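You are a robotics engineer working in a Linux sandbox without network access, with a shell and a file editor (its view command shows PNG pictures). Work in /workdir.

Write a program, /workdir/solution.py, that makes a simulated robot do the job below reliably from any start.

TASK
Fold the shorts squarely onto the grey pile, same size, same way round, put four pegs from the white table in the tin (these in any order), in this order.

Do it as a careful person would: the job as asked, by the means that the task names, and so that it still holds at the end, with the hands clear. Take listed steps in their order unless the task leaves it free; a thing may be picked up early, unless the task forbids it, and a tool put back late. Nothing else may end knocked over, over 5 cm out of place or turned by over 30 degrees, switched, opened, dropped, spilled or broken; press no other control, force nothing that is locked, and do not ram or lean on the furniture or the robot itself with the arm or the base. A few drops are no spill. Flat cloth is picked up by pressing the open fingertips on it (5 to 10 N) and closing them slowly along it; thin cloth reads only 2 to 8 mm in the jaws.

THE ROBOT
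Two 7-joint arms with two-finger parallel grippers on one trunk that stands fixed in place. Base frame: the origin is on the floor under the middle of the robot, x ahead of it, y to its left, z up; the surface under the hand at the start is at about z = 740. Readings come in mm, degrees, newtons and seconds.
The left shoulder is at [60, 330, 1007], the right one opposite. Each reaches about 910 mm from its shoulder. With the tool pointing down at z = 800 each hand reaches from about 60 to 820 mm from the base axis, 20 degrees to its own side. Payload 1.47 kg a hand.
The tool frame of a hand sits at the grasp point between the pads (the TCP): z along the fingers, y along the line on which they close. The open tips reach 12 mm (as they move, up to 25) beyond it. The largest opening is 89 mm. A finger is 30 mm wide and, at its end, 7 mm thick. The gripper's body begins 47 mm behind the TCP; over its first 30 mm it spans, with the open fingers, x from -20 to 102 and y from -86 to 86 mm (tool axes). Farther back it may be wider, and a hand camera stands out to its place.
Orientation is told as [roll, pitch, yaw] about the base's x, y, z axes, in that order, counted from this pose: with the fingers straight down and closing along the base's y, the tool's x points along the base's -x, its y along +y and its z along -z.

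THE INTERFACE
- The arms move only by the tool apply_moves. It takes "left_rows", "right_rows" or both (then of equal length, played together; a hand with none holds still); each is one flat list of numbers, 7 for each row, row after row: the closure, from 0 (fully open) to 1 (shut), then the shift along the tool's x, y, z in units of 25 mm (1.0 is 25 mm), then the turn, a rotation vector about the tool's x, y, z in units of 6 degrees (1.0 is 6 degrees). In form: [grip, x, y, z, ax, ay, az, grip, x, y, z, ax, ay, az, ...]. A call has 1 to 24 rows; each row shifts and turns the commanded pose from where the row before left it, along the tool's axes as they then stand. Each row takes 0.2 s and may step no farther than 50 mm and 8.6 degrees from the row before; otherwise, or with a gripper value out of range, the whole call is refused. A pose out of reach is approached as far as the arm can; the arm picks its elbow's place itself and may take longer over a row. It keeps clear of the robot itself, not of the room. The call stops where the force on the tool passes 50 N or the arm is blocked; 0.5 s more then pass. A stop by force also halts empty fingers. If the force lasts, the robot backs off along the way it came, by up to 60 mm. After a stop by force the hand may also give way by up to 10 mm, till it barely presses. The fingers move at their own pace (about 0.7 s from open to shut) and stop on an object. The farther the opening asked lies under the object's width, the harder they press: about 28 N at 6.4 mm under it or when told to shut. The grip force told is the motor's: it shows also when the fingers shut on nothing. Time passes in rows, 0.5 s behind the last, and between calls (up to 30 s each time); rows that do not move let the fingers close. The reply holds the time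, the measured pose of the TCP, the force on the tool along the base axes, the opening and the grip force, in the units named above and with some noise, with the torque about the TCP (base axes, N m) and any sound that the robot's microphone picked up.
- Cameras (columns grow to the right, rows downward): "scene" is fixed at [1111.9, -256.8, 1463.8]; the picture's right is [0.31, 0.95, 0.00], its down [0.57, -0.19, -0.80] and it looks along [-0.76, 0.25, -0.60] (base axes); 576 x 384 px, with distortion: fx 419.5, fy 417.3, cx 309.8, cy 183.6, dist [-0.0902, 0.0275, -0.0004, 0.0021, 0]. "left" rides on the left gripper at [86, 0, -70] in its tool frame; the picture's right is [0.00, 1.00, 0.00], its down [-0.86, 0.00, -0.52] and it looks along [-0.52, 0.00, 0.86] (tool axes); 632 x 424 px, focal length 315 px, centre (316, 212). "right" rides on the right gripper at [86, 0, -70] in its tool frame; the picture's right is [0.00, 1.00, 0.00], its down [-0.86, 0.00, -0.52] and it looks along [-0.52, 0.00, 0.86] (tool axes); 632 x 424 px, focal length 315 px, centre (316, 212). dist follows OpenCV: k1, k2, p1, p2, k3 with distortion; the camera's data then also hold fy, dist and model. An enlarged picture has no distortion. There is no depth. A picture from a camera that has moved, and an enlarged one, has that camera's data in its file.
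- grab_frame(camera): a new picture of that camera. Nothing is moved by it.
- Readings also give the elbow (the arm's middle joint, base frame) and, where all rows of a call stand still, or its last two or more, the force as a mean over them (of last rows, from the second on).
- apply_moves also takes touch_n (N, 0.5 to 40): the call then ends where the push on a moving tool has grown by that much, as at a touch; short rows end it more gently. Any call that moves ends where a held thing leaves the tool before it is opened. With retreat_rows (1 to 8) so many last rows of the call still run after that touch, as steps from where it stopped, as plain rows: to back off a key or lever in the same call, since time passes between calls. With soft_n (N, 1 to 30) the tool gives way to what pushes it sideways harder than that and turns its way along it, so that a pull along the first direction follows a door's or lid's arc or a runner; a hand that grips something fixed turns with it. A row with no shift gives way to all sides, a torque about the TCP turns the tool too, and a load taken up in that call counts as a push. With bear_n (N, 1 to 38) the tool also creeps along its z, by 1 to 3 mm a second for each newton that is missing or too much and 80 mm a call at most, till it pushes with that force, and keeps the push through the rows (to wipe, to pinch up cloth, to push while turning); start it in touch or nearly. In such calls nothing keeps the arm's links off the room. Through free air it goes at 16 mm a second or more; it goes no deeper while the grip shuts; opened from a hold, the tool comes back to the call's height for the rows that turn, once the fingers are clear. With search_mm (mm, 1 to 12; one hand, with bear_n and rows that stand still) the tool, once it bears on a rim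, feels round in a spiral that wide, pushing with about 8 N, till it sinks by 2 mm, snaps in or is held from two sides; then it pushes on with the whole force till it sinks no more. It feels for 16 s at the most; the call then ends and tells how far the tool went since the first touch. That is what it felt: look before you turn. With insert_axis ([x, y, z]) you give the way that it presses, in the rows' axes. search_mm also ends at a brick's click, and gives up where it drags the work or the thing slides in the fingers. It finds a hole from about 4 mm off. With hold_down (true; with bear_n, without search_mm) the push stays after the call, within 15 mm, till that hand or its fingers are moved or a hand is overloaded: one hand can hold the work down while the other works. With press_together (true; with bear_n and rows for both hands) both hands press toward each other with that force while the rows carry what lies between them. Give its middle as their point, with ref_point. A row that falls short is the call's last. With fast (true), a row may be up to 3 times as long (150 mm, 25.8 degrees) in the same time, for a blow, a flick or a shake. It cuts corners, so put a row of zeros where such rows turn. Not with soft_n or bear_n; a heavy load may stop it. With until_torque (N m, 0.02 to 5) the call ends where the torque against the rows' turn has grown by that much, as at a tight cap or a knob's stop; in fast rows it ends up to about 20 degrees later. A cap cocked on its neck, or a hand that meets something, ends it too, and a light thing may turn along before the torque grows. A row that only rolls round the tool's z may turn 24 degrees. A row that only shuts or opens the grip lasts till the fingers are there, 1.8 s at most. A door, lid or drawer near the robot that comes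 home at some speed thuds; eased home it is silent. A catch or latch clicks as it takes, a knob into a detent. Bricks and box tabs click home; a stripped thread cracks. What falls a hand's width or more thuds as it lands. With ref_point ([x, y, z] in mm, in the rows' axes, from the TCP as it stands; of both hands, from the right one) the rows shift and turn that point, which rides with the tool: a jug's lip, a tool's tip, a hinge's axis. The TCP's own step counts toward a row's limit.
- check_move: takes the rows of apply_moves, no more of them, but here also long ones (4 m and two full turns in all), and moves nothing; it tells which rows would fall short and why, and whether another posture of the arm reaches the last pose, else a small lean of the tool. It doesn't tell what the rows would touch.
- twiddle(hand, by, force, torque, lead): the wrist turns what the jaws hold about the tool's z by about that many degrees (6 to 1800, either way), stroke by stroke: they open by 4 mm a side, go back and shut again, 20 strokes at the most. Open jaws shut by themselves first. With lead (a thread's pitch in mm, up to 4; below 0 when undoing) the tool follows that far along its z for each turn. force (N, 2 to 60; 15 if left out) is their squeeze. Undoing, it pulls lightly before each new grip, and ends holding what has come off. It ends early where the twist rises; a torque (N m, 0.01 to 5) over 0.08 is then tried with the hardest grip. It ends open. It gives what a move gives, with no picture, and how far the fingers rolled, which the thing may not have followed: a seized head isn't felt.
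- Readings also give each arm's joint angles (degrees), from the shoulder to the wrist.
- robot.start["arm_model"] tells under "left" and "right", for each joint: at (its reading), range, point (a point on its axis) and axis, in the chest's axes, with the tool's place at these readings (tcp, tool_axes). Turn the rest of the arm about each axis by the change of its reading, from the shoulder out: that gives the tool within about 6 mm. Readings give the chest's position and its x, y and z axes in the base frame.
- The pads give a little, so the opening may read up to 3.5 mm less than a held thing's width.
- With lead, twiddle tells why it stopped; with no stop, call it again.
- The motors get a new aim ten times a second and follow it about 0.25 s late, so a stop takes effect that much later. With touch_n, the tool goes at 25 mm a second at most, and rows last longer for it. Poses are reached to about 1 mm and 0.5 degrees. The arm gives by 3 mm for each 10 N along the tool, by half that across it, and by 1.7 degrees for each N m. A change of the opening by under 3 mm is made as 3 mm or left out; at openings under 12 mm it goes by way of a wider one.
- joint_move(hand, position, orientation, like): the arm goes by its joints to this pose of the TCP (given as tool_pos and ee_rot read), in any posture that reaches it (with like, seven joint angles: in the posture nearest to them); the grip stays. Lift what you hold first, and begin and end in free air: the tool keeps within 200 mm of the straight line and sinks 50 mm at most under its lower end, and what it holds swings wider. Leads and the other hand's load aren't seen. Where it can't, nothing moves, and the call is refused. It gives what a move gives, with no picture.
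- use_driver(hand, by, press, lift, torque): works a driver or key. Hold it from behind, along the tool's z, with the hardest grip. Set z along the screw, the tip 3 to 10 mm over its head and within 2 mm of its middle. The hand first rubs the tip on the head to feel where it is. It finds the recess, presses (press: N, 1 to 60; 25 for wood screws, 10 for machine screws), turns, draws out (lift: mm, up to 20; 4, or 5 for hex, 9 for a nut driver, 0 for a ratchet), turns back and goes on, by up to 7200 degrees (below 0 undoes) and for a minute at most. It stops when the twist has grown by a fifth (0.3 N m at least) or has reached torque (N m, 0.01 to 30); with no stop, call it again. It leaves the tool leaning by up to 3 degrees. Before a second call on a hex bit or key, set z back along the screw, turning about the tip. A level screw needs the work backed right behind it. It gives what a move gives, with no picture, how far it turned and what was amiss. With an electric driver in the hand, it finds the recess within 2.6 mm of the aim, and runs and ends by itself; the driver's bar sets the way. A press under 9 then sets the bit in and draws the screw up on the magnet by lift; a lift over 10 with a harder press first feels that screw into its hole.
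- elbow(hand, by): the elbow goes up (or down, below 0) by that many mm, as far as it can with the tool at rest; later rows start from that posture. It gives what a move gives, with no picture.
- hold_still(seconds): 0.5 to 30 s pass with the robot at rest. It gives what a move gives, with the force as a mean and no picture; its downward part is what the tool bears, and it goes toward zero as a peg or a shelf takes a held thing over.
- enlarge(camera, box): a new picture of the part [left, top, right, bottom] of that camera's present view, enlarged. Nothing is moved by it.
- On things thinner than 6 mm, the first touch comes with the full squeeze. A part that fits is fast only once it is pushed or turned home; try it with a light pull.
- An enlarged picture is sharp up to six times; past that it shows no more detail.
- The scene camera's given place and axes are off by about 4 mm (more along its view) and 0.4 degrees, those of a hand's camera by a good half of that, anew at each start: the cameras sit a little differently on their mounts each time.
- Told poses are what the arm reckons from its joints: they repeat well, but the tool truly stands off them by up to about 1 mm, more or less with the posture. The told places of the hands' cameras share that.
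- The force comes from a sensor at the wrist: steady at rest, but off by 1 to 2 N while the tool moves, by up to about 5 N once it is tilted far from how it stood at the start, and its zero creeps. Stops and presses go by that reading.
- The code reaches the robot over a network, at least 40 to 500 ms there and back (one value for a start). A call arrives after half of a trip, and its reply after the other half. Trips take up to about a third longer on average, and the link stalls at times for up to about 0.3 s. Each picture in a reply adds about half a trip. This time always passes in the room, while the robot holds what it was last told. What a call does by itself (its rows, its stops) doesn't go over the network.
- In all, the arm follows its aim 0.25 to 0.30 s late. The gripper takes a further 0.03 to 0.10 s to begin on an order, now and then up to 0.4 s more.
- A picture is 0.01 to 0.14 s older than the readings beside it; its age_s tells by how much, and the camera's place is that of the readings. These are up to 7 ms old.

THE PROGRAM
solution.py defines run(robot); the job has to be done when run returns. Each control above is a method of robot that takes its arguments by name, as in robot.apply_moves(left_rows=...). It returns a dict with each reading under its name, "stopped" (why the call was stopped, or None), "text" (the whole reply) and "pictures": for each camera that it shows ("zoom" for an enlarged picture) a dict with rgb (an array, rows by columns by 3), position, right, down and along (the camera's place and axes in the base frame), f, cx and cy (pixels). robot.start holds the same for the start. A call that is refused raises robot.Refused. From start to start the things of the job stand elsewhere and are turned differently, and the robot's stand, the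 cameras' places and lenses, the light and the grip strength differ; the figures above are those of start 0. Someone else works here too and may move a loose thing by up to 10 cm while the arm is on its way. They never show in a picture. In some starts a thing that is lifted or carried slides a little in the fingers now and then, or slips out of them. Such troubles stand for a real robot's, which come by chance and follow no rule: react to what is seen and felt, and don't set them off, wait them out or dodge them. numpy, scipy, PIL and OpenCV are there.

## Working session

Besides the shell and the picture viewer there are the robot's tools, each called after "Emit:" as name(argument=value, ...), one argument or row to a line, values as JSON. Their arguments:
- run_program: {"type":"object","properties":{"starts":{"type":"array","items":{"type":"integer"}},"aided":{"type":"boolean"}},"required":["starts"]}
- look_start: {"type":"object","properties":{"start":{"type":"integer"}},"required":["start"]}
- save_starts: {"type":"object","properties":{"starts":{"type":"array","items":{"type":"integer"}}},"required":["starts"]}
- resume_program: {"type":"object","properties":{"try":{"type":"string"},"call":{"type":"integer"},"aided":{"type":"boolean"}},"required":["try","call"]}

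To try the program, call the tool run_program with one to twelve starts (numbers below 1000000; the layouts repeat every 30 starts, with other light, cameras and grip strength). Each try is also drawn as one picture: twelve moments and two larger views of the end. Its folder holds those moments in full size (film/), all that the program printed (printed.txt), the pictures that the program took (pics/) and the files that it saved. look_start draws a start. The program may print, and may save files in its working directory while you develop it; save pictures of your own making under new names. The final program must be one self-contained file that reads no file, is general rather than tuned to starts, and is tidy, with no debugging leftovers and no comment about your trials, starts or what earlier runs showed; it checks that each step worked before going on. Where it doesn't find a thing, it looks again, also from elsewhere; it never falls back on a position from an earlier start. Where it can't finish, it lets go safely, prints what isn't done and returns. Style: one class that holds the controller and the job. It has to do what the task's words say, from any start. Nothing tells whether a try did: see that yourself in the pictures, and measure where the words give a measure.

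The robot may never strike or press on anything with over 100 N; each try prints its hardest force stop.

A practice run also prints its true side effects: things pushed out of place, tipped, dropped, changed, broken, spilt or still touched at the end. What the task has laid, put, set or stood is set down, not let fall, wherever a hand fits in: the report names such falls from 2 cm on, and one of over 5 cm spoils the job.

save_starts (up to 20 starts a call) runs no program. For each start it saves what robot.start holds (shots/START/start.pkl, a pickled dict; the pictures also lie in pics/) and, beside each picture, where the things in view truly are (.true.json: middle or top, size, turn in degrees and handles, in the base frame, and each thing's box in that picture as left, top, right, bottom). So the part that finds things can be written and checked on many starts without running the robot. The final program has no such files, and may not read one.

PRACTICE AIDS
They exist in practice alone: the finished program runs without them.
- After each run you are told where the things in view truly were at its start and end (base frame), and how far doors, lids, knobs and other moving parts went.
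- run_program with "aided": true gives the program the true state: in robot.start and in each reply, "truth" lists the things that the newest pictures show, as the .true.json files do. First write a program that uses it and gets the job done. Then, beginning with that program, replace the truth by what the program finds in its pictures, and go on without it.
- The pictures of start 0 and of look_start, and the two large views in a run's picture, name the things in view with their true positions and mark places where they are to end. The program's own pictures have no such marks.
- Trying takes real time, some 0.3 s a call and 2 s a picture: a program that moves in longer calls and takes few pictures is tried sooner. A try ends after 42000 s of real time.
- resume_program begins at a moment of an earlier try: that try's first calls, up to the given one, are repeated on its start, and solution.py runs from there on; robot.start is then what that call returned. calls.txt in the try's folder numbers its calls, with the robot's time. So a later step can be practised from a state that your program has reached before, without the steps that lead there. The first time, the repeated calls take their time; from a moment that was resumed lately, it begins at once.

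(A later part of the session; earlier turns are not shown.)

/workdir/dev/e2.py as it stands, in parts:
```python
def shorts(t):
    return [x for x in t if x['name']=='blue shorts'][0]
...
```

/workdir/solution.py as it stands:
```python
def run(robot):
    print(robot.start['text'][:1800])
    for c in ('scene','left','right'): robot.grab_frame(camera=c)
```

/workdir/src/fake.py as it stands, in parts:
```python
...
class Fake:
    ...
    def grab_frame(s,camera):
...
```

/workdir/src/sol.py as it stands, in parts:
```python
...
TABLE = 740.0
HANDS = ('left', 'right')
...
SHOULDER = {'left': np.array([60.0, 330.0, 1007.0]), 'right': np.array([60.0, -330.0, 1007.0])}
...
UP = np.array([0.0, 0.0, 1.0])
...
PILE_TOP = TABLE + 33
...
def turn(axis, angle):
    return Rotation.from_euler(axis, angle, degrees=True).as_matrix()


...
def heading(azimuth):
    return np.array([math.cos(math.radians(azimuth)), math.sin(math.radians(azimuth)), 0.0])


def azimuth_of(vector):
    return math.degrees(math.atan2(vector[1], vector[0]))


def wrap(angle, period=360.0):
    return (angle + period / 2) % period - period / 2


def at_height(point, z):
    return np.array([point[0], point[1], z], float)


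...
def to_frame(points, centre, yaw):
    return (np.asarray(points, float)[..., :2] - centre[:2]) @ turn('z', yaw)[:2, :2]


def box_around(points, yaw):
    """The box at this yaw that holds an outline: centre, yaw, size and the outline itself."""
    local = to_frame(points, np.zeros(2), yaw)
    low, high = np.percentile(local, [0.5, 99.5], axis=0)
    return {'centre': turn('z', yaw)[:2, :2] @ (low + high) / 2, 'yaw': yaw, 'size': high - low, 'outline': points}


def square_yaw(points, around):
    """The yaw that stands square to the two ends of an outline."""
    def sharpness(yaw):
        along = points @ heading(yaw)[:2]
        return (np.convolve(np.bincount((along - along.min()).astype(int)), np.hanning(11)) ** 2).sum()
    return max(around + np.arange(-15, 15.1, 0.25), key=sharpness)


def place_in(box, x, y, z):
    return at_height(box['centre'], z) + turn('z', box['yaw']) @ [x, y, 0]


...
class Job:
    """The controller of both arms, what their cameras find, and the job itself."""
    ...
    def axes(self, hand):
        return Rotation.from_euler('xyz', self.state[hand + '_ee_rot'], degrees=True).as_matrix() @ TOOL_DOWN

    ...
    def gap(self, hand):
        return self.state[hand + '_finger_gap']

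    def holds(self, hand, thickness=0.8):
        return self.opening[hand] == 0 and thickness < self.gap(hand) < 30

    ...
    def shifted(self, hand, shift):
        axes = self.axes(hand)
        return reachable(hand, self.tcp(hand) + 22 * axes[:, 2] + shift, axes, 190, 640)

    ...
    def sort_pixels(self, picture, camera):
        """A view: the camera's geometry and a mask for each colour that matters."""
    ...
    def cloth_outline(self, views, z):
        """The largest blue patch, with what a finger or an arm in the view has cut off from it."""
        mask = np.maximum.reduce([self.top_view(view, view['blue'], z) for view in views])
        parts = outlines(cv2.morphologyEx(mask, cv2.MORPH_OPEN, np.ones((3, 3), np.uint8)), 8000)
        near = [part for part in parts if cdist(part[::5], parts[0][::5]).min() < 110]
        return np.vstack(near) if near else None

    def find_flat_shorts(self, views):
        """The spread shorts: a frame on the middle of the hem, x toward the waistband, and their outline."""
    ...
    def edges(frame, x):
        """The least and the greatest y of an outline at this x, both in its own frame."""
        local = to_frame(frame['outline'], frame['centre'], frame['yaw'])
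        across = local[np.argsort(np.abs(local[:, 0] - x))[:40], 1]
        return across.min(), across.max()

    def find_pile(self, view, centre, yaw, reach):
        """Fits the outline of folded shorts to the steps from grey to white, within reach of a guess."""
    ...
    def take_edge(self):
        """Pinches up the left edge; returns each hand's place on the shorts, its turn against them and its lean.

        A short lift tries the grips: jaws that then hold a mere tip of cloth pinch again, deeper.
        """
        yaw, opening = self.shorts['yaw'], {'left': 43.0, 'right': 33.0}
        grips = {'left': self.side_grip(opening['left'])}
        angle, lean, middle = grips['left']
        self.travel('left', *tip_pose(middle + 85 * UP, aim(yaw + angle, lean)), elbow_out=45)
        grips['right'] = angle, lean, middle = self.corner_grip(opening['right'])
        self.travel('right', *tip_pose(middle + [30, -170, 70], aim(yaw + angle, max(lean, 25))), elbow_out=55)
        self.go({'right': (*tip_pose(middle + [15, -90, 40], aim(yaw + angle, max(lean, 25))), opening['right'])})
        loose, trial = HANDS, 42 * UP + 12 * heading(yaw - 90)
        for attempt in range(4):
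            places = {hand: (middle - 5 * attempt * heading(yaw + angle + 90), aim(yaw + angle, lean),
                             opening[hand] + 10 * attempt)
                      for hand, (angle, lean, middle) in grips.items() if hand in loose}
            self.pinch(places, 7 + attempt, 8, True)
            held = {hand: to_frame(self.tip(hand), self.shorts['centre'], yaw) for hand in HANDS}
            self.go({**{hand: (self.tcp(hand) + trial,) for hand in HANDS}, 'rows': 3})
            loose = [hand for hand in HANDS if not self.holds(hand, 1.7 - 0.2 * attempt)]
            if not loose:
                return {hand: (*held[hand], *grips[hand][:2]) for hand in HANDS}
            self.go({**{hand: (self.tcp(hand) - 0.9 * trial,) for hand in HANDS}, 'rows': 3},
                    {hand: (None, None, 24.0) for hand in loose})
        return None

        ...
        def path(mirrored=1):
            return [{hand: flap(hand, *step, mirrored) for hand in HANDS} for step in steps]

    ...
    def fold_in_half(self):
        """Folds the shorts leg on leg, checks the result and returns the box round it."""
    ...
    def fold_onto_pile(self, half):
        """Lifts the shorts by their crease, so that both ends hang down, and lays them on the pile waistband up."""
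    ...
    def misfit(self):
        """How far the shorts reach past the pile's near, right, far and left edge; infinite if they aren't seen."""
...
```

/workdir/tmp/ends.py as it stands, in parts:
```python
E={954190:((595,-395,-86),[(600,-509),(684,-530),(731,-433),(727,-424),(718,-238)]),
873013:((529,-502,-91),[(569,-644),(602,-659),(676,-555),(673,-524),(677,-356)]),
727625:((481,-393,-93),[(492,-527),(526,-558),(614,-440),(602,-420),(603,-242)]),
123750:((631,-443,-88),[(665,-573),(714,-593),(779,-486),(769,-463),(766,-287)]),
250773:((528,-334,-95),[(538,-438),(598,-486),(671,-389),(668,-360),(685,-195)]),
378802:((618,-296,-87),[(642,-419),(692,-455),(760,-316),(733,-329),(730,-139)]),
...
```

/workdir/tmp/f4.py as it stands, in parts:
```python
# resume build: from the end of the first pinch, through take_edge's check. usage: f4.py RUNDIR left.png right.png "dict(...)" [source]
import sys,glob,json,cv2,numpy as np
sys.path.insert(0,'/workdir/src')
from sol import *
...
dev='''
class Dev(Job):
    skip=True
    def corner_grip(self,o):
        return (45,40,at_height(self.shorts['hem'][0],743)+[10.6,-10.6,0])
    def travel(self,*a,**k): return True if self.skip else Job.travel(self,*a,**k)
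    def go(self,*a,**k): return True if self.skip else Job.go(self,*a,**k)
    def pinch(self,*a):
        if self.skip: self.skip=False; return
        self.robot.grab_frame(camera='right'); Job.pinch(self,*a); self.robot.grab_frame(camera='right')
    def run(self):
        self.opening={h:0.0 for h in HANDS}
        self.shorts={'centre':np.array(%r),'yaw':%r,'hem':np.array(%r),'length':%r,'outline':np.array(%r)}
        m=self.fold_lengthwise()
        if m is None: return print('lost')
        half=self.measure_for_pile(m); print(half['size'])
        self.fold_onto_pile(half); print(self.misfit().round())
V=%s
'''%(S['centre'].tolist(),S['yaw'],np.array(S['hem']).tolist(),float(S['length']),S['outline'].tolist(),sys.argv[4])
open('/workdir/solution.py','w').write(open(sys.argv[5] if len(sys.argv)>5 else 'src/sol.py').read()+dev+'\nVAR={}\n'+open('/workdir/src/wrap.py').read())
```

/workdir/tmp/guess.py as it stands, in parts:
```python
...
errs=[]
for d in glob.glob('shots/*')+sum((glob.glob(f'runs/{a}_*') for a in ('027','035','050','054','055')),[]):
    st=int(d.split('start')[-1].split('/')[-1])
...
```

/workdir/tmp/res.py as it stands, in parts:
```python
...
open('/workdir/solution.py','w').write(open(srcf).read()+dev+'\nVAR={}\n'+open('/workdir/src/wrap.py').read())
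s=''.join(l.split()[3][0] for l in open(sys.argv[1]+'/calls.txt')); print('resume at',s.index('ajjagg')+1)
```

View /workdir/tmp/a.png

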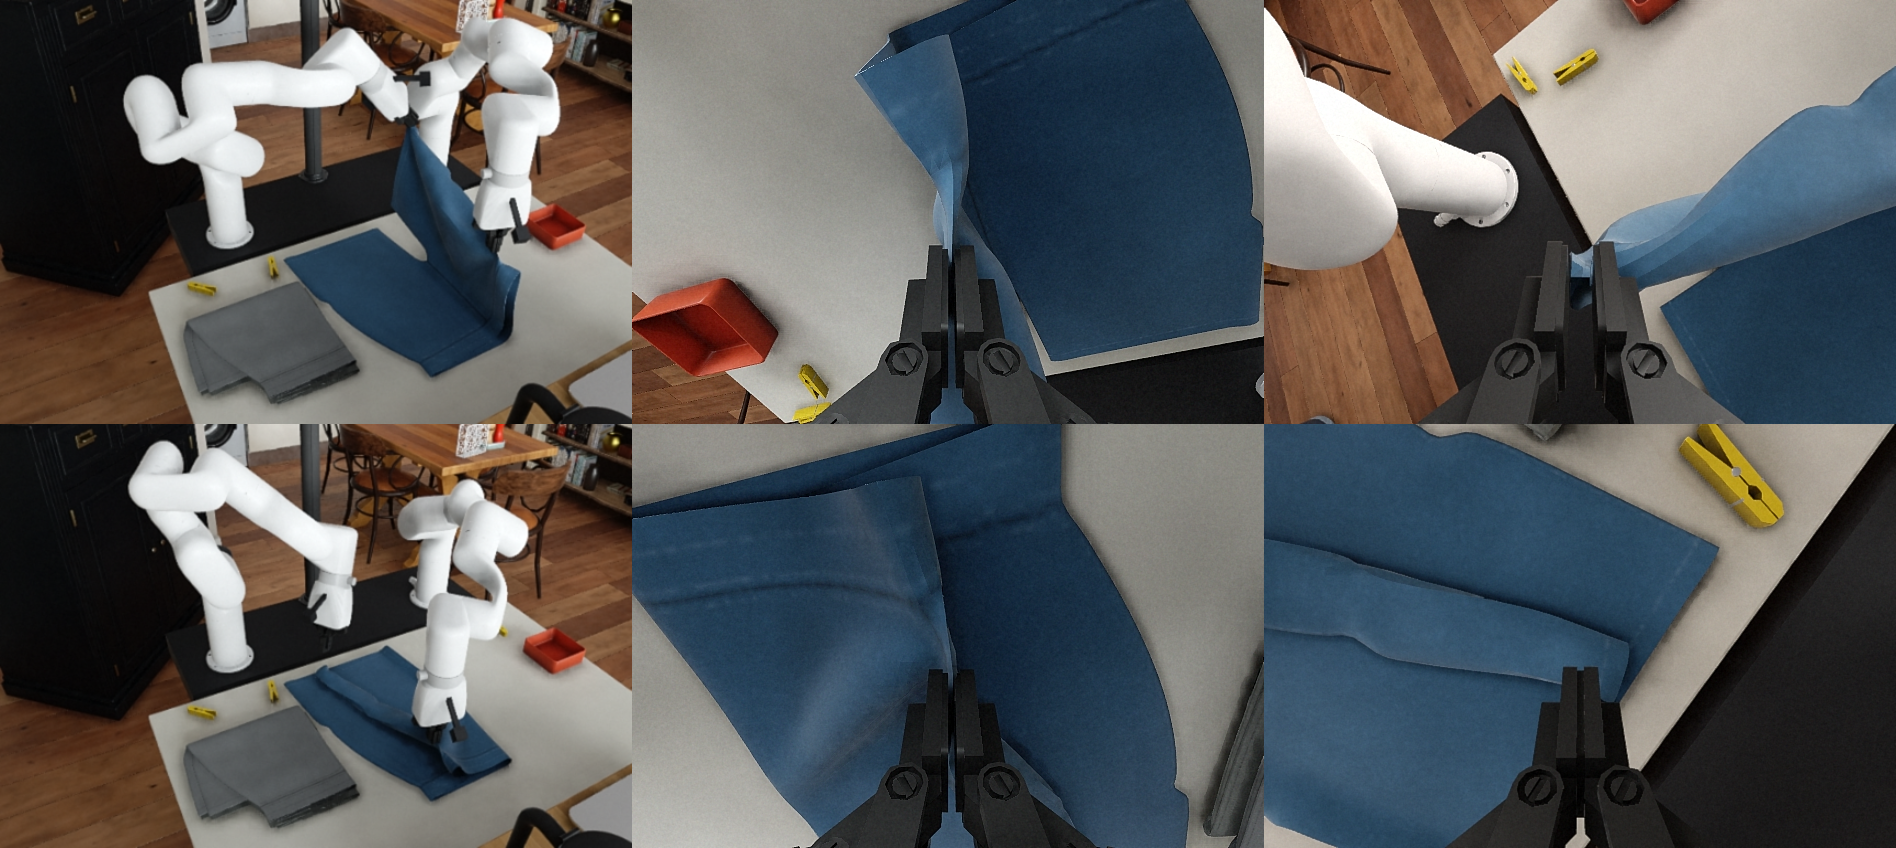

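```bash
cd /workdir && ls runs | wc -l; ls runs/*/log.txt | wc -l; for f in runs/*/log.txt; do g=$(grep -E 'fold_lengthwise' $f | grep -E '\| l .*\| r ' | sed -E 's/.*t=[0-9.]+ ([^|]*)\| l .*gap=([0-9.]+).*\| r .*gap=([0-9.]+).*/\2,\3\1/' | cut -c1-40 | grep -vE '^(2[0-9]|3[0-9]|4[0-9])\.' | tr '\n' ';'); [ -n "$g" ] && echo "$(dirname $f | cut -c6-) $g"; done | cut -c1-170 | tail -120
```

```text
253
188
010_start13 2.9,2.9 ;2.9,3.2 ;
010_start16 3.2,2.9 ;3.2,3.2 ;3.2,2.9 ;
010_start2 3.1,3.1 ;3.1,2.8 ;3.1,2.8 ;
010_start23 2.8,1.7 ;2.8,1.7 ;
010_start24 3.1,5.1 ;3.1,3.1 ;3.1,2.7 ;
010_start27 3.2,5.2 ;3.2,5.5 ;3.2,3.2 ;
010_start4 3.6,2.0 ;3.6,2.0 ;3.6,2.0 ;
010_start5 6.5,2.4 ;6.5,2.4 ;6.5,2.4 ;
012_start0 6.5,5.2 ;4.0,4.3 ;4.0,3.1 ;4.3,3.1 ;
012_start13 4.5,4.8 ;2.6,4.5 ;2.6,4.5 ;2.6,4.5 ;
012_start16 3.2,6.5 ;3.2,3.6 ;3.2,3.2 ;3.2,3.6 ;
012_start2 3.1,2.8 ;3.1,2.4 ;3.1,2.4 ;3.1,2.4 ;
012_start20 3.2,2.8 ;3.2,2.8 ;3.2,2.5 ;3.2,2.5 ;
012_start24 2.4,5.4 ;2.4,3.7 ;2.4,3.1 ;2.4,3.1 ;
012_start28 4.7,5.8 ;2.5,2.9 ;2.5,2.9 ;2.5,2.9 ;
012_start4 3.2,6.0 ;3.2,2.0 ;3.2,2.0 ;3.2,2.0 ;
012_start5 2.4,2.4 ;2.4,2.4 ;2.4,1.9 ;2.4,1.9 ;
012_start8 3.3,5.9 ;3.3,2.3 ;3.3,2.3 ;3.3,2.3 ;
012_start9 5.6,6.0 ;2.8,3.2 ;2.8,3.2 ;2.8,3.2 ;
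014_start122 3.1,3.6 ;3.1,3.1 ;3.1,3.1 ;3.1,3.1 ;
014_start123 3.2,2.4 ;3.2,2.4 ;3.2,2.4 ;3.2,2.9 ;
014_start152 0.0,2.6 ;3.5,2.6 ;3.5,2.6 ;3.5,2.6 ;
014_start153 3.8,4.8 ;2.6,3.2 ;2.6,3.2 ;2.6,3.5 ;
014_start2 3.1,3.5 ;3.1,3.5 ;3.1,3.1 ;3.1,3.1 ;
014_start3 3.2,6.8 ;3.2,3.6 ;3.2,3.6 ;3.2,3.6 ;
014_start32 3.2,5.9 ;3.2,3.5 ;3.2,3.2 ;3.2,3.2 ;
014_start33 3.2,3.6 ;3.2,3.6 ;3.2,3.2 ;3.2,3.2 ;
014_start62 3.2,2.6 ;3.2,2.6 ;3.2,1.9 ;3.2,2.6 ;
014_start63 3.5,3.5 ;3.5,3.5 ;3.5,2.9 ;3.5,2.9 ;
014_start92 3.2,3.7 ;3.2,3.7 ;3.2,3.7 ;3.2,3.7 ;
014_start93 3.1,6.3 ;3.1,3.6 ;3.1,3.1 ;3.1,3.1 ;
015_start0 5.2,2.4 ;2.4,1.9 ;2.4,1.9 ;
015_start11 6.8,2.7 ;2.4,1.6 ;2.4,1.6 ;
015_start122 2.4,3.1 ;2.4,1.9 ;2.4,1.9 ;
015_start123 3.2,2.4 ;3.2,1.9 ;3.2,1.9 ;
015_start14 4.1,2.9 ;4.1,2.9 ;4.1,2.9 ;
015_start17 4.0,3.3 ;2.4,3.3 ;2.4,3.5 ;
015_start20 3.2,2.0 ;3.2,2.0 ;3.2,2.0 ;
015_start22 5.0,2.3 ;2.3,2.3 ;2.3,2.6 ;
015_start24 5.1,2.0 ;2.4,2.0 ;2.4,2.0 ;
015_start27 4.3,2.3 ;4.3,2.0 ;4.9,2.0 ;
015_start29 3.2,2.8 ;3.2,2.0 ;3.2,2.0 ;
015_start9 5.2,2.8 ;2.4,2.8 ;2.4,3.2 ;
016_start122 6.0,5.3 ;2.4,1.9 ;2.4,1.9 ;
016_start123 3.2,2.9 ;3.2,2.4 ;3.2,2.4 ;
016_start152 5.1,3.8 ;2.6,1.6 ;2.6,1.6 ;
016_start182 5.2,2.0 ;2.4,2.0 ;2.4,2.0 ;
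016_start2 6.6,4.5 ;2.8,2.1 ;2.8,2.1 ;2.8,2.1 ;2.8,2.1 ;
016_start3 6.4,4.0 ;2.4,2.0 ;2.4,2.0 ;2.4,2.0 ;2.4,2.0 ;
016_start32 6.5,1.9 ;2.4,1.9 ;2.4,1.9 ;2.4,1.6 ;2.4,1.6 ;
016_start33 2.4,2.4 ;2.4,2.4 ;2.4,2.8 ;
016_start62 5.8,2.6 ;3.2,2.6 ;3.2,2.6 ;
016_start63 3.5,1.6 ;2.4,1.6 ;2.4,1.6 ;
016_start92 3.2,3.2 ;3.2,3.2 ;3.2,3.2 ;
016_start93 5.7,2.7 ;2.3,2.7 ;2.3,3.1 ;
017_start123 4.8,4.8 ;2.4,2.4 ;2.4,1.9 ;
017_start14 3.1,3.6 ;3.1,1.9 ;3.1,1.9 ;
017_start2 3.1,6.3 ;3.1,1.8 ;3.1,1.8 ;
017_start20 3.2,2.5 ;3.2,2.0 ;3.2,2.0 ;
017_start22 3.3,4.0 ;3.3,4.0 ;3.3,4.3 ;
017_start27 4.1,2.3 ;4.1,2.3 ;4.3,2.0 ;
017_start29 3.2,2.8 ;3.2,2.0 ;3.2,2.0 ;
017_start33 2.4,4.8 ;2.4,4.3 ;2.4,4.3 ;
017_start4 5.6,6.4 ;2.4,3.2 ;2.4,3.2 ;
017_start62 5.1,2.6 ;2.6,1.9 ;2.6,1.9 ;
017_start92 3.2,3.7 ;3.2,2.3 ;3.2,2.1 ;
017_start93 4.8,2.7 ;2.3,2.7 ;2.3,2.7 ;
018_start14 3.1,7.7 ;3.1,2.9 ;3.1,3.1 ;
018_start17 4.0,2.9 ;2.9,2.9 ;3.3,2.9 ;
018_start20 3.2,2.0 ;3.2,2.0 ;3.2,2.0 ;
018_start21 3.1,2.4 ;3.1,2.4 ;3.1,1.9 ;
018_start22 4.0,2.3 ;4.0,2.3 ;4.0,2.3 ;
018_start23 3.9,2.5 ;2.8,2.5 ;2.8,2.5 ;
018_start24 2.4,3.1 ;2.4,2.0 ;2.4,2.0 ;
018_start27 4.1,2.3 ;4.1,2.3 ;4.3,2.9 ;
018_start33 6.9,2.4 ;2.4,2.4 ;2.4,2.4 ;
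018_start62 5.8,2.6 ;2.6,2.6 ;2.6,1.9 ;
018_start8 3.3,4.0 ;3.3,2.0 ;3.3,2.0 ;
018_start92 3.2,2.3 ;3.2,2.3 ;3.2,2.3 ;
020_start0 4.0,2.4 ;4.0,1.9 ;4.0,1.9 ;
020_start1 4.8,2.1 ;2.3,2.1 ;2.3,2.1 ;
020_start11 5.9,3.2 ;2.4,1.9 ;2.4,1.9 ;
020_start12 5.5,2.0 ;2.5,1.5 ;2.5,1.5 ;
020_start13 2.6,3.5 ;2.6,3.2 ;2.6,3.2 ;
020_start14 4.1,8.4 ;4.3,8.4 ;4.3,2.9 ;
020_start16 4.4,2.9 ;2.5,2.9 ;2.5,2.9 ;
020_start24 5.1,2.4 ;2.4,2.0 ;2.4,2.0 ;
020_start33 6.9,4.3 ;2.4,4.1 ;2.4,4.1 ;
020_start4 5.6,8.8 ;2.4,8.8 ;2.4,2.4 ;
020_start5 5.1,2.7 ;2.4,2.4 ;2.4,2.4 ;
020_start9 5.6,3.6 ;2.4,2.0 ;2.4,2.0 ;
023_start25 2.0,2.8 ;2.0,2.8 ;2.0,2.8 ;
025_start115 5.2,4.0 ;2.9,4.0 ;2.9,4.0 ;
025_start25 4.8,3.2 ;2.0,3.2 ;2.0,3.2 ;
025_start55 3.2,4.0 ;3.2,4.0 ;3.2,4.0 ;
025_start85 3.2,3.2 ;2.0,3.2 ;2.0,3.2 ;
026_start115 1.9,3.1 ;1.9,3.1 ;1.9,3.1 ;
026_start145 1.9,2.3 ;1.9,2.3 ;1.9,2.3 ;
026_start25 4.3,3.2 ;2.0,3.2 ;2.0,3.2 ;
026_start55 2.5,3.5 ;2.5,3.5 ;2.0,3.5 ;
026_start85 4.4,3.2 ;3.6,3.2 ;4.0,3.2 ;
037_start119067 3.2,3.2 ;3.2,2.8 ;3.2,3.2 ;3.2,2.8 ;3.2,2.8 ;3.2,2.8 ;
038_start290578 3.3,8.9 ;3.3,8.2 ;3.3,2.0 ;3.3,2.0 ;3.3,2.0 ;3.3,2.0 ;
039_start974534 7.6,3.9 ;2.5,3.1 ;2.5,3.6 ;2.5,3.1 ;2.5,3.1 ;2.5,3.6 ;
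040_start625414 3.2,8.8 ;3.2,8.8 ;3.2,8.8 ;3.2,8.4 ;3.2,2.8 ;3.2,2.8 ;
044_start290578 4.0,2.0 ;2.3,2.0 ;2.3,2.0 ;2.3,2.0 ;
045_start119067 3.2,3.6 ;3.2,2.4 ;3.2,2.4 ;3.2,2.4 ;
046_start748481 3.2,4.0 ;3.2,1.6 ;3.2,2.4 ;3.2,1.6 ;
047_start931032 4.1,3.0 ;4.1,2.2 ;4.1,1.5 ;4.1,1.5 ;
056_start589193 4.9,2.3 ;2.3,2.0 ;2.3,2.0 ;
060_start589193 2.3,1.2 ;2.3,1.2 ;2.3,1.2 ;2.3,1.2 ;2.3,1.2 ;2.3,0.0stopped in row 1 (right hand): th;2.3,0.0 ;
061_start589193 2.3,2.0 ;2.3,0.0stopped in row 14 (right hand): t;2.3,0.0 ;
062_start589193 2.3,0.0stopped in row 3 (right hand): th;2.3,0.0 ;2.3,24.1 ;2.3,4.3 ;2.3,4.3 ;2.3,4.3 ;
```

Emit:
resume_program(
  try="065_start524199",
  call=33,
  aided=true,
)

```text
start 524199: the program ran to its end; ended at 80 s after 3 calls; force stops 0; side effects: shorts is still touched; picture: runs/068_start524199/film.png
truly, at the start (base frame, mm): blue shorts middle [463.0, 20.0, 742.0], its own corners (two of the hem, then the upper outer ends) [[225.0, 338.0, 745.0], [225.0, -298.0, 745.0], [705.0, -178.0, 746.0], [704.0, 215.0, 750.0]], the middle of its top edge [705.0, 20.0, 742.0], 100% lying open; peg middle [307.0, 365.0, 748.0], turned 8.0 degrees; peg tin top [460.0, 377.0, 744.0], turned -90.0 degrees; peg middle [270.0, -313.0, 748.0], turned 3.0 degrees; peg middle [242.0, -418.0, 748.0], turned -178.0 degrees; peg middle [297.0, 442.0, 748.0], turned -34.0 degrees; tin middle [460.0, 377.0, 763.0], turned -90.0 degrees
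truly, at the end (base frame, mm): blue shorts middle [459.0, -127.0, 747.0], its own corners (two of the hem, then the upper outer ends) [[283.0, -277.0, 764.0], [226.0, -300.0, 743.0], [701.0, -165.0, 745.0], [685.0, -156.0, 782.0]], the middle of its top edge [686.0, 24.0, 760.0], 49% lying open; peg middle [307.0, 365.0, 748.0], turned 8.0 degrees; peg tin top [461.0, 403.0, 744.0], turned -90.0 degrees; peg middle [270.0, -313.0, 748.0], turned 3.0 degrees; peg middle [242.0, -418.0, 748.0], turned -178.0 degrees; peg middle [297.0, 442.0, 748.0], turned -34.0 degrees; folded grey shorts middle [479.0, -458.0, 764.0], turned -89.0 degrees; folded grey shorts middle [484.0, -452.0, 748.0], turned -92.0 degrees
time: 78.8
left_tool_pos: [607.0, -138.6, 785.9]
left_ee_rot: [1.6, 2.9, 169.5]
left_ft_force: [-3.9, -1.7, 0.7]
left_wrist_torque: [-0.05, 0.07, 0.04]
left_finger_gap: 3.2
left_grip_force: 27.7
left_joint angles: [28.0, 66.3, 28.3, 49.3, -28.3, 66.3, 40.3]
left_elbow: [301.0, 172.8, 1083.0]
right_tool_pos: [267.2, -260.7, 789.2]
right_ee_rot: [2.8, 42.4, 114.6]
right_ft_force: [4.6, 3.1, 3.2]
right_wrist_torque: [0.17, -0.2, 0.25]
right_finger_gap: 4.3
right_grip_force: 27.9
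right_joint angles: [164.6, 97.7, -77.2, 162.0, 64.0, 80.4, 71.0]
right_elbow: [-204.9, -204.2, 956.2]
left joints allow a turn about the tool's z of: [220.0, -150.0]
right joints allow a turn about the tool's z of: [110.0, -320.0]
chest position: [-0.0, 0.3, 1007.1]
chest axes: [[1.0, 0.0, 0.0001], [0.0, 1.0, 0.0], [-0.0001, 0.0, 1.0]]
```

```bash
cd /workdir; python - <<'EOF'
import cv2,glob,numpy as np
rows=[]
for r in ('068',):
    fs=sorted(glob.glob(f'runs/{r}_start*/pics/*.png'))[-3:]
    rows.append(np.hstack([cv2.resize(cv2.imread(f),(632,424)) for f in fs]))
cv2.imwrite('tmp/a.png',np.vstack(rows))
EOF
```

```text
(no output)
```

View /workdir/tmp/a.png

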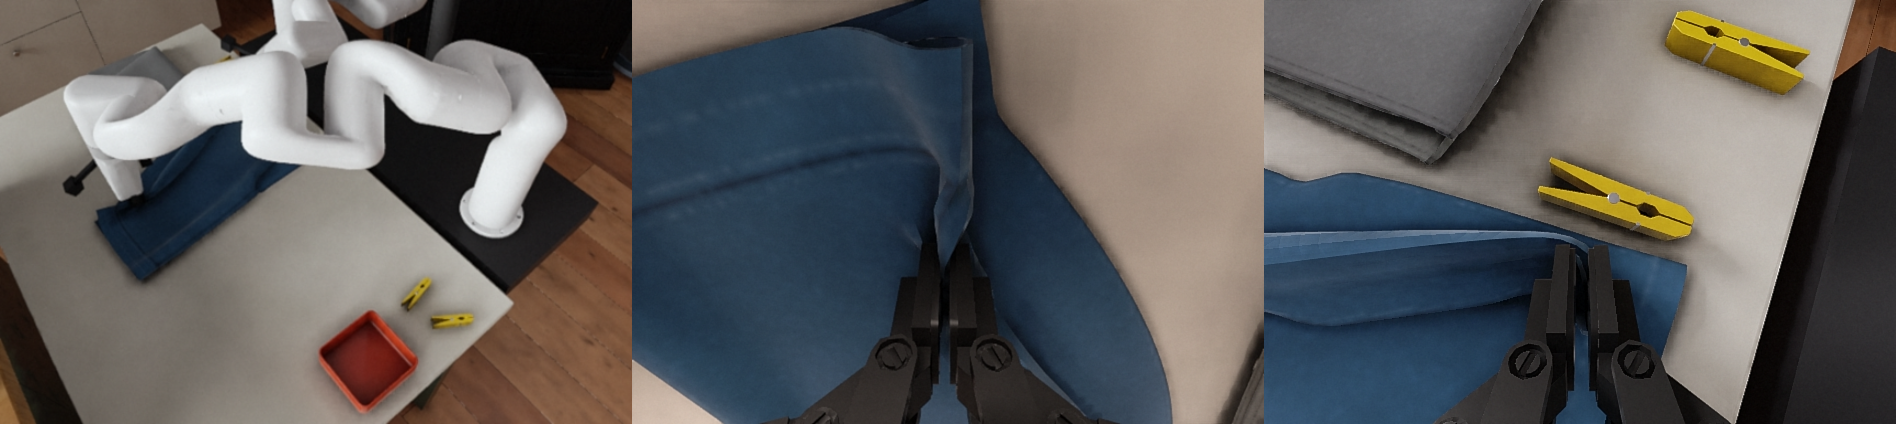

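```bash
cd /workdir && cp src/sol.py solution.py; for d in runs/0[3-6]*; do echo $(basename $d | cut -c1-3) $(md5sum < $d/solution.py | cut -c1-6); done | sort | uniq -c | awk '$1>1'; md5sum src/sol_v*.py | cut -c1-6,33-; cat > tmp/s.py <<'EOF'
import sys,glob,json,cv2,numpy as np
sys.path.insert(0,'/workdir/src'); sys.path.insert(0,'/workdir/tmp')
from sol import *
from ends import E
class R: start={'left_finger_gap':89,'right_finger_gap':89}
j=Job(R); half=np.array([139,158.5])
def load(f):
    p=json.load(open(f[:-3]+'json')); p['rgb']=cv2.imread(f)[...,::-1].copy(); return p
rows=[]
for d in sorted(sum((glob.glob(f'runs/{a}_*') for a in sys.argv[1:]),[])):
    st=int(d.split('start')[1])
    if st not in E: continue
    (x,y,a),pts=E[st]; c,yaw=np.array([x,y],float),a+90
    fs=sorted(glob.glob(d+'/pics/*.png'))[3:]; cams=''.join(f.split('_')[-1][0] for f in fs); k=cams.index('lrrr')
    v=j.sort_pixels(load(fs[k+3]),'right'); o=to_frame(j.cloth_outline([v],PILE_TOP+10),c,yaw)
    S=j.find_flat_shorts([j.sort_pixels(load(fs[k-2]),'left'),j.sort_pixels(load(fs[k-1]),'right')])
    vs=[j.sort_pixels(load(fs[k]),'left'),j.sort_pixels(load(fs[k+1]),'right')]
    oh=j.cloth_outline(vs,TABLE+10); sy=S['yaw'] if S and S['whole'] else 0.0
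    H=box_around(oh,(sy+square_yaw(oh,sy))/2)
    P=j.find_pile(vs[1],c,yaw,60)
    pe=to_frame(P['centre'],c,yaw); py=P['yaw']-yaw
    def ly(x0,x1): m=(o[:,0]>x0)&(o[:,0]<x1); return o[m,1].max()-158.5
    def fx(y0,y1): m=(o[:,1]>y0)&(o[:,1]<y1); return o[m,0].max()-139,-o[m,0].min()-139
    hl=lambda x:j.edges(H,H['size'][0]/2-x)[1]-H['size'][1]/2
    dist=np.linalg.norm(place_in({'centre':c,'yaw':yaw},-136,155,PILE_TOP)-SHOULDER['left'])
    r=[dist,ly(70,200),ly(-125,-90),-o[:,1].min()-158.5,fx(110,140)[0],fx(0,30)[0],fx(100,130)[1],fx(-100,-70)[1],*H['size'],H['yaw']-sy,hl(20),hl(240),*pe,py,yaw-H['yaw']]
    rows.append((d[5:8],st,r))
print('run start   L   dist  Lw  Lc   R  Fl  Fr  Nl  Nr | hx   hy  hyaw hLw hLc | pex pey pyaw dyaw')
for n,st,r in sorted(rows,key=lambda t:t[2][0]): print(n,str(st).ljust(7),'%2d'%(st%30),' '.join('%4.0f'%x if i not in(10,15,16) else '%4.1f'%x for i,x in enumerate(r)))
A=np.array([r for _,_,r in rows]); print('median        ',' '.join('%4.0f'%x for x in np.median(A,0))); print('std           ',' '.join('%4.0f'%x for x in A.std(0)))
import pickle; pickle.dump(rows,open('tmp/s.pkl','wb'))
EOF
python tmp/s.py 054 055 065
```

```text
     10 035 be6369
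     10 050 845f74
      2 054 494387
     10 055 494387
     12 065 7ecd2b
1ac59b  src/sol_v1.py
845f74  src/sol_v10.py
494387  src/sol_v11.py
7ecd2b  src/sol_v12.py
e80afe  src/sol_v2.py
87c3e1  src/sol_v3.py
cf14b0  src/sol_v4.py
d1925e  src/sol_v5.py
a4bf29  src/sol_v6.py
e0f52b  src/sol_v7.py
ebc827  src/sol_v8.py
be6369  src/sol_v9.py
run start   L   dist  Lw  Lc   R  Fl  Fr  Nl  Nr | hx   hy  hyaw hLw hLc | pex pey pyaw dyaw
055 754134  24  587   -5    0    5   -1   -1   -6   -4  483  322  0.2  -22   -2  -13  -12  9.6 -7.7
065 164595  15  666  -19  -13    0   -6   -5   -3   -0  496  314  1.4   -6  -10   -1   -2 -0.9 -1.8
055 856282  22  675  -14  -24   -3   -1   -3   -8  -10  483  302  2.1    0  -16    1    3  0.3  0.7
065 417982  22  675   12  -10   -8  -12    0    3    1  496  325  0.9   -3   -9   -3    2  0.6  1.9
065 671722  22  675   -0  -16    1   -6   -1   -6   -8  477  326  0.6  -15  -23    0    1  0.2  2.6
065 162194  14  685  -16    6    9  -20  -32   29   36  479  340  0.4  -38   -2    1   -1  0.6  1.4
055 240458   8  710   -4    0   -8   -1    4   -9   -8  480  330  0.5  -33    0    3    1  0.6 -0.3
055 513848   8  710  -14  -10    2    5    1   -4    0  480  326  0.5  -32   -5   -1   -1  1.2 -0.7
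065 524199   9  733   11  -14  -10  -23  -13   16   12  485  330  0.4   -9  -22   -1    0 -0.7  1.1
065 731440  10  737    2  -11   -7  -11   -5    7    2  480  318  0.4  -16   -9   -2    3  0.3  3.3
065 911950  10  737   -3   -4    0   -7   -3   -1   -6  495  325  1.9   -2   -8   -1    2  0.4  2.4
065 383929  19  779    4    4    5    4    8  -13   -9  481  328  0.5  -22   -1    2    4 -0.4  3.1
065 872689  19  779    6    2   -2   -2    9   -4   -4  477  330 -0.1  -20   -5   -1    3 -0.4  3.9
055 707453  23  787    8   -9    2   -9    0   -4   -8  478  330  0.9  -10   -5    1   -1  0.6  1.1
065 14183   23  787    9   -5    5  -17   -5    6    3  484  333  1.0  -34   -3   -6    0  0.0  1.7
065 906293  23  787    7   -6   -6  -10    2   -5  -10  483  322  0.5  -22   -2    2   -0  0.2  1.9
055 361541  11  788   -7  -16  -11  -10   -8    8   -3  493  319  0.4   -2   -7   -1    1  0.3  0.6
055 612343  13  789   12    5   -3   -7    4  -10  -11  481  326  0.0  -14   -4    3    5 -0.4 -0.8
065 672900   0  792   17    2   -9  -13    0   -6  -11  485  329  0.5  -15   -3   -1    2  0.1  1.7
055 412547  17  811    9    8   -9   -5   -4   -2   -3  485  321  0.5  -33   -2   -1    5 -0.1  0.9
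054 777055  25  891   12   -3  -17  -22  -11   -0   -8  487  316  2.8   -5   -0   -0   -1  0.0  0.2
054 747925  25  893   -3   -6   -6    6    4  -11   -9  479  319  3.0   -1   -2    2   -1  0.4  0.0
median          758    3   -6   -3   -7   -1   -4   -5  483  325    0  -15   -4   -1    1    0    1
std              72   10    8    6    8    8    9   10    6    8    1   12    6    3    3    2    2
```

```bash
cd /workdir && ls runs/065_start162194/pics | grep png | head -16; cat runs/062_start589193/log.txt | cut -c1-220 | head -30; cat > tmp/f5.py <<'EOF'
# resume build: from the end of the first pinch of any try. usage: f5.py RUNDIR "dict(...)" [source]
import sys,glob,json,cv2,numpy as np
sys.path.insert(0,'/workdir/src')
from sol import *
class R: start={'left_finger_gap':24,'right_finger_gap':14}
j=Job(R)
def load(f):
    p=json.load(open(f[:-3]+'json')); p['rgb']=cv2.imread(f)[...,::-1].copy(); return p
fs=sorted(glob.glob(sys.argv[1]+'/pics/*.png'))[3:]; cams=''.join(f.split('_')[-1][0] for f in fs); k=cams.index('lrrr')
S=j.find_flat_shorts([j.sort_pixels(load(fs[k-2]),'left'),j.sort_pixels(load(fs[k-1]),'right')])
dev='''
class Dev(Job):
    skip=True; paths=0
    def rep(self,tag,cams=('scene',)):
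        S=None
        for c in cams:
            l=self.robot.grab_frame(camera=c); S=[t for t in l['truth'] if t['name']=='blue shorts'] or S
        if S: print(tag,'top',S[0]['top_z'],to_frame(S[0]['own_corners'],self.shorts['centre'],self.shorts['yaw']).round().astype(int).tolist(),to_frame(S[0]['neck'],self.shorts['centre'],self.shorts['yaw']).round().tolist(),[(self.gap(h),self.state[h+'_grip_force']) for h in HANDS])
    def corner_grip(self,o):
        if not self.skip: return Job.corner_grip(self,o)
        ax=self.axes('right'); angle=round((wrap(azimuth_of(ax[:,1])+90-self.shorts['yaw'])-45)/10)*10+45
        inset=[np.interp(angle,[45,75],[6,0]),np.interp(angle,[45,75],[-6,-22]),0]
        middle=at_height(self.shorts['hem'][0],TABLE+3)+turn('z',self.shorts['yaw'])@inset-(o/2-10)*heading(self.shorts['yaw']+angle+90)
        return angle,round(math.degrees(math.acos(-ax[2,2]))),middle
    def travel(self,*a,**k): return True if self.skip else Job.travel(self,*a,**k)
    def go(self,*keys,**k):
        if self.skip: return True
        if len(keys)==14 and V.get('drop') and not self.paths:
            self.paths=1; n=V['drop']; h=V.get('hand','right')
            Job.go(self,*keys[:n],**k); Job.go(self,{h:(None,None,20.0)},{h:self.shifted(h,30*UP),'rows':3},{h:(None,None,0.0),'rows':3}); self.rep('dropped'); return False
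        r=Job.go(self,*keys,**k)
        if V.get('say') and any('left' in x and 'right' in x for x in keys): print(len(keys),r,[(self.gap(h),self.state[h+'_grip_force']) for h in HANDS])
        return r
    def pinch(self,*a):
        if self.skip: self.skip=False; return
        Job.pinch(self,*a)
    def survey(self):
        if not self.skip: Job.survey(self)
    def run(self):
        self.opening={h:0.0 for h in HANDS}
        self.shorts={'centre':np.array(%r),'yaw':%r,'hem':np.array(%r),'length':%r,'outline':np.array(%r)}
        half=self.fold_in_half(); print(half['size']); self.rep('half')
        if V.get('full',1): self.fold_onto_pile(half); print(self.misfit().round())
V=%s
'''%(S['centre'].tolist(),S['yaw'],np.array(S['hem']).tolist(),float(S['length']),S['outline'].tolist(),sys.argv[2])
open('/workdir/solution.py','w').write(open(sys.argv[3] if len(sys.argv)>3 else 'src/sol.py').read()+dev+'\nVAR={}\n'+open('/workdir/src/wrap.py').read())
s=''.join(l.split()[3][0] for l in open(sys.argv[1]+'/calls.txt')); print('resume at',s.rindex('ggjjaaaaa',0,s.index('ajjagg'))+9)
EOF
cp src/sol.py src/t1.py; python - <<'EOF'
s=open('/workdir/src/t1.py').read()
s=s.replace("loose = [hand for hand in HANDS if not self.holds(hand, 1.7 - 0.2 * attempt)]","loose = [hand for hand in HANDS if not 1.7 - 0.2 * attempt < self.gap(hand) < 7 + attempt]")
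open('/workdir/src/t1.py','w').write(s)
EOF
python tmp/f5.py runs/065_start162194 "dict(say=1)" src/t1.py
```

```text
000_left.png
000_right.png
000_scene.png
004_left.png
005_right.png
008_left.png
028_left.png
029_right.png
050_left.png
051_right.png
074_right.png
088_right.png
092_left.png
096_right.png
100_right.png
116_left.png
start None {}
   = side_grip [-20, 0, [660.0, 193.2, 743.0]]
   = corner_grip [45, 40, [297.6, 292.4, 743.0]]
[1] fold_lengthwise>take_edge t=62.7 stopped in row 3 (right hand): the held thing left the tool; the commanded pose is now the | l [654,164,779] f=[0,0,0] gap=2.3 q=[-8,43,30,89,-25,55,10] | r [312,276,779] f=[0,-1,1] g
[2] fold_lengthwise>take_edge t=63.8  | l [656,165,784] f=[0,0,0] gap=2.3 q=[-8,43,30,88,-25,56,10] | r [313,278,783] f=[-1,-1,0] gap=0.0 q=[109,44,-36,112,43,-3,0]
[3] fold_lengthwise>take_edge t=65.5  | l [656,176,747] f=[1,0,0] gap=2.3 q=[-8,46,29,90,-26,51,10] | r [313,289,746] f=[0,0,1] gap=24.1 q=[105,50,-31,108,44,-5,1]
[4] fold_lengthwise>take_edge>pinch pic right
      T shorts [[297, 298, 742], [277, -345, 744], [753, -219, 745], [742, 174, 749]] [751.0, -20.0, 742.0] 757.0
      T peg [313.0, -373.0, 748.0] -11.0 0
      T peg [670.0, 290.0, 748.0] -60.0 0
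      T peg [256.0, 232.0, 748.0] 89.0 0
      T peg [330.0, -449.0, 748.0] -158.0 0
      T tin [508.0, 359.0, 762.0] -90.0 0
[5] fold_lengthwise>take_edge>pinch>pinch t=67.3  | r [301,288,778] f=[0,-1,1] gap=42.9 q=[111,47,-38,111,43,-1,3]
[6] fold_lengthwise>take_edge>pinch>pinch t=68.4  | r [301,290,747] f=[-1,0,0] gap=42.9 q=[107,50,-32,109,43,-5,2]
[7] fold_lengthwise>take_edge>pinch>pinch t=69.9  | r [306,293,741] f=[-1,-1,1] gap=42.9 q=[106,51,-31,107,43,-5,2]
[8] fold_lengthwise>take_edge>pinch>pinch t=72.4  | r [320,285,741] f=[-2,-1,7] gap=4.3 q=[102,50,-29,108,42,-7,0]
[9] fold_lengthwise>take_edge>pinch pic right
      T shorts [[321, 287, 741], [277, -345, 744], [752, -219, 745], [742, 174, 749]] [750.0, -20.0, 742.0] 760.0
      T peg [313.0, -373.0, 748.0] -11.0 0
      T peg [670.0, 290.0, 748.0] -60.0 0
      T peg [330.0, -449.0, 748.0] -158.0 0
      T tin [508.0, 359.0, 762.0] -90.0 0
[10] fold_lengthwise>take_edge t=74.0  | l [656,163,788] f=[0,0,0] gap=2.3 q=[-7,42,30,88,-24,56,10] | r [322,271,778] f=[-1,0,0] gap=4.3 q=[106,44,-34,113,42,-4,0]
[11] fold_lengthwise t=77.7  | l [651,-19,940] f=[0,0,0] gap=2.3 q=[17,50,30,48,-23,83,20] | r [317,4,1059] f=[0,0,0] gap=4.3 q=[167,69,-134,145,66,61,-22]
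[12] fold_lengthwise t=83.4  | l [644,-199,757] f=[1,0,0] gap=2.3 q=[31,70,24,47,-29,47,42] | r [321,-314,760] f=[0,0,0] gap=4.3 q=[144,74,-76,164,56,48,55]
[13] fold_lengthwise t=85.8  | l [645,-232,816] f=[1,-1,-1] gap=24.4 q=[34,68,24,43,-28,48,43] | r [298,-337,821] f=[0,0,0] gap=23.5 q=[151,78,-92,167,42,61,53]
[14] measure_for_pile JM t=90.4  | r [549,-455,1073] f=[0,0,0] gap=23.5 q=[-40,3,37,95,-24,82,90]
[15] measure_for_pile JM t=93.3  | l [520,-135,1073] f=[0,0,0] gap=24.4 q=[29,26,16,67,9,73,-49]
[16] measure_for_pile t=94.6  | l [520,-136,1073] f=[0,0,0] gap=88.7 q=[29,26,16,66,9,73,-49] | r [548,-455,1073] f=[0,0,0] gap=88.7 q=[-40,3,37,95,-24,82,90]
resume at 29
```

Emit:
resume_program(
  try="065_start162194",
  call=29,
  aided=true,
)

```text
start 162194: the program ran to its end; ended at 142 s after 35 calls; force stops 0; side effects: none; picture: runs/069_start162194/film.png
truly, at the start (base frame, mm): blue shorts middle [463.0, 70.0, 742.0], its own corners (two of the hem, then the upper outer ends) [[225.0, 388.0, 745.0], [225.0, -248.0, 745.0], [705.0, -128.0, 746.0], [704.0, 265.0, 750.0]], the middle of its top edge [705.0, 70.0, 742.0], 100% lying open; peg middle [247.0, -280.0, 748.0], turned -13.0 degrees; peg tin top [460.0, 427.0, 744.0], turned -90.0 degrees; peg middle [211.0, 457.0, 748.0], turned 98.0 degrees; peg middle [239.0, -461.0, 748.0], turned 45.0 degrees; peg middle [293.0, 405.0, 748.0], turned -178.0 degrees; tin middle [460.0, 427.0, 763.0], turned -90.0 degrees; folded grey shorts middle [477.0, -402.0, 764.0], turned -88.0 degrees; folded grey shorts middle [482.0, -395.0, 748.0], turned -91.0 degrees
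truly, at the end (base frame, mm): blue shorts middle [480.0, -359.0, 791.0], its own corners (two of the hem, then the upper outer ends) [[472.0, -505.0, 773.0], [459.0, -312.0, 774.0], [538.0, -264.0, 774.0], [618.0, -406.0, 794.0]], the middle of its top edge [576.0, -216.0, 791.0], 26% lying open; peg middle [247.0, -280.0, 748.0], turned -13.0 degrees; peg tin top [463.0, 456.0, 744.0], turned -90.0 degrees; peg middle [211.0, 457.0, 748.0], turned 98.0 degrees; peg middle [239.0, -461.0, 748.0], turned 45.0 degrees; peg middle [294.0, 412.0, 748.0], turned 172.0 degrees; folded grey shorts middle [477.0, -402.0, 764.0], turned -88.0 degrees; folded grey shorts middle [482.0, -395.0, 748.0], turned -91.0 degrees; tin middle [463.0, 456.0, 762.0], turned -90.0 degrees
truly, parts that move: kitchen scale tare button slides from 0 (shut) to 2 (open) mm: -0 at the start, -0 to -0 on the way, -0 at the end
1 True [(2.4, 28.2), (8.7, 21.0)]
2 True [(2.4, 27.7), (23.7, 0.0)]
1 True [(2.4, 27.9), (2.7, 28.3)]
11 True [(2.4, 28.2), (2.7, 27.9)]
14 True [(2.4, 27.9), (2.4, 28.1)]
4 True [(24.3, 0.0), (23.7, 0.1)]
1 True [(88.8, 0.0), (88.8, 0.0)]
[492.3969614  308.66288021]
half top 775.0 [[64, -311], [-6, -319], [464, -175], [459, -170]] [442.0, 16.0] [(88.8, 0.0), (88.8, 0.0)]
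1 True [(77.7, 0.0), (79.5, 0.0)]
1 True [(77.7, 0.3), (79.5, 0.0)]
1 True [(78.0, 0.0), (77.1, 2.2)]
2 True [(8.7, 22.8), (8.1, 8.3)]
2 True [(7.5, 19.2), (3.6, 27.1)]
1 True [(7.5, 19.2), (3.6, 28.0)]
2 True [(7.5, 19.3), (3.6, 28.1)]
15 True [(7.2, 19.0), (3.6, 27.6)]
4 True [(32.4, 0.1), (32.1, 0.0)]
2 True [(9.6, 0.1), (10.5, 0.0)]
1 True [(9.6, 0.0), (10.5, 0.1)]
1 True [(9.6, 0.1), (9.9, 0.0)]
2 True [(9.6, 0.1), (9.9, 0.1)]
1 True [(9.3, 0.1), (9.9, 0.1)]
1 True [(9.6, 0.1), (9.9, 0.0)]
1 True [(88.8, 0.0), (88.8, 0.0)]
[  1. -31.   9.  32.]
```

```bash
cd /workdir; d=$(ls -d runs/* | tail -1); echo $d; grep -v '^      T' $d/log.txt | cut -c1-200 | head -24; python tmp/w.py $(basename $d | cut -c1-3)
```

```text
runs/069_start162194
start None {}
   = touches_tin False
   = side_grip [-20, 0, [615.4, 290.2, 743.0]]
   = corner_grip [85, 39, [246.5, 372.5, 743.0]]
[1] fold_in_half>fold_lengthwise>take_edge t=62.2  | l [608,262,779] f=[0,0,0] gap=2.4 q=[-26,34,37,107,-26,48,5] | r [260,369,780] f=[0,0,-1] gap=8.7 q=[30,62,52,90,-82,21,36]
[2] fold_in_half>fold_lengthwise>take_edge t=64.0  | l [609,272,742] f=[0,0,2] gap=2.4 q=[-25,37,34,107,-29,44,5] | r [260,380,744] f=[-1,0,3] gap=23.7 q=[34,67,48,85,-85,19,38]
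[3] lf>fold_lengthwise>take_edge>pinch>pinch t=65.6  | r [252,371,775] f=[0,0,0] gap=42.3 q=[31,63,51,90,-84,21,38]
[4] lf>fold_lengthwise>take_edge>pinch>pinch t=66.8  | r [251,372,747] f=[0,0,0] gap=42.3 q=[33,65,48,88,-88,19,41]
[5] lf>fold_lengthwise>take_edge>pinch>pinch t=68.5  | r [252,380,743] f=[0,-2,6] gap=42.9 q=[34,66,48,86,-88,19,41]
[6] lf>fold_lengthwise>take_edge>pinch>pinch t=71.1  | r [269,381,743] f=[-2,-2,8] gap=2.7 q=[33,68,49,85,-85,18,36]
[7] fold_in_half>fold_lengthwise>take_edge t=72.5  | l [609,260,783] f=[0,0,0] gap=2.4 q=[-25,33,36,107,-25,49,4] | r [270,367,778] f=[0,0,0] gap=2.7 q=[29,62,51,90,-82,20,35]
[8] fold_in_half>fold_lengthwise t=76.2  | l [609,76,940] f=[0,0,0] gap=2.4 q=[-6,33,42,81,-22,75,20] | r [266,95,1061] f=[1,1,-1] gap=2.7 q=[-56,51,126,137,-45,41,39]
[9] fold_in_half>fold_lengthwise t=81.9  | l [612,-89,774] f=[-2,-1,0] gap=2.4 q=[21,61,32,57,-29,69,39] | r [280,-194,782] f=[2,0,1] gap=2.7 q=[-96,1,148,150,-28,63,157]
[10] fold_in_half>fold_lengthwise t=83.1  | l [612,-103,761] f=[-1,0,0] gap=2.4 q=[24,65,31,53,-30,69,40] | r [280,-218,760] f=[2,0,1] gap=2.4 q=[-96,-2,146,152,-30,58,157]
[11] fold_in_half>fold_lengthwise t=86.8  | l [606,-135,891] f=[0,0,0] gap=24.3 q=[29,59,30,42,-27,79,39] | r [257,-240,890] f=[0,0,1] gap=23.7 q=[-98,28,153,151,-32,90,157]
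[12] fold_in_half>measure_for_pile JM t=90.8  | r [505,-359,1073] f=[0,0,0] gap=23.7 q=[7,-6,1,104,-22,86,100]
[13] fold_in_half>measure_for_pile JM t=93.7  | l [473,-39,1073] f=[0,0,0] gap=24.3 q=[0,5,37,96,16,68,-58]
[14] fold_in_half>measure_for_pile t=95.6  | l [473,-39,1073] f=[0,0,0] gap=88.8 q=[0,5,37,96,16,68,-58] | r [505,-359,1073] f=[0,0,0] gap=88.8 q=[7,-6,1,104,-22,86,100]
[15] fold_in_half>measure_for_pile pic left
[16] fold_in_half>measure_for_pile pic right
   = find_pile {'centre': [477.5, -402.6], 'yaw': 2.1, 'size': [272.0, 310.0]}
   = measure_for_pile {'centre': [455.4, -78.5], 'yaw': 4.3, 'size': [492.4, 308.7]}
[17] rep pic scene
[18] fold_onto_pile>take_crease>pinch>pinch t=99.7  | l [430,41,781] f=[0,0,0] gap=77.7 q=[8,17,30,128,-14,38,-38] | r [444,-173,781] f=[0,0,0] gap=79.5 q=[14,6,8,140,-1,34,109]
069_start162194 n,r,f,l [ -3. -34.   7.  28.] size [ 4. -6.] top 827.0 [[-9, -103], [-15, 91], [66, 136], [141, -9]] [105. 182.]
```

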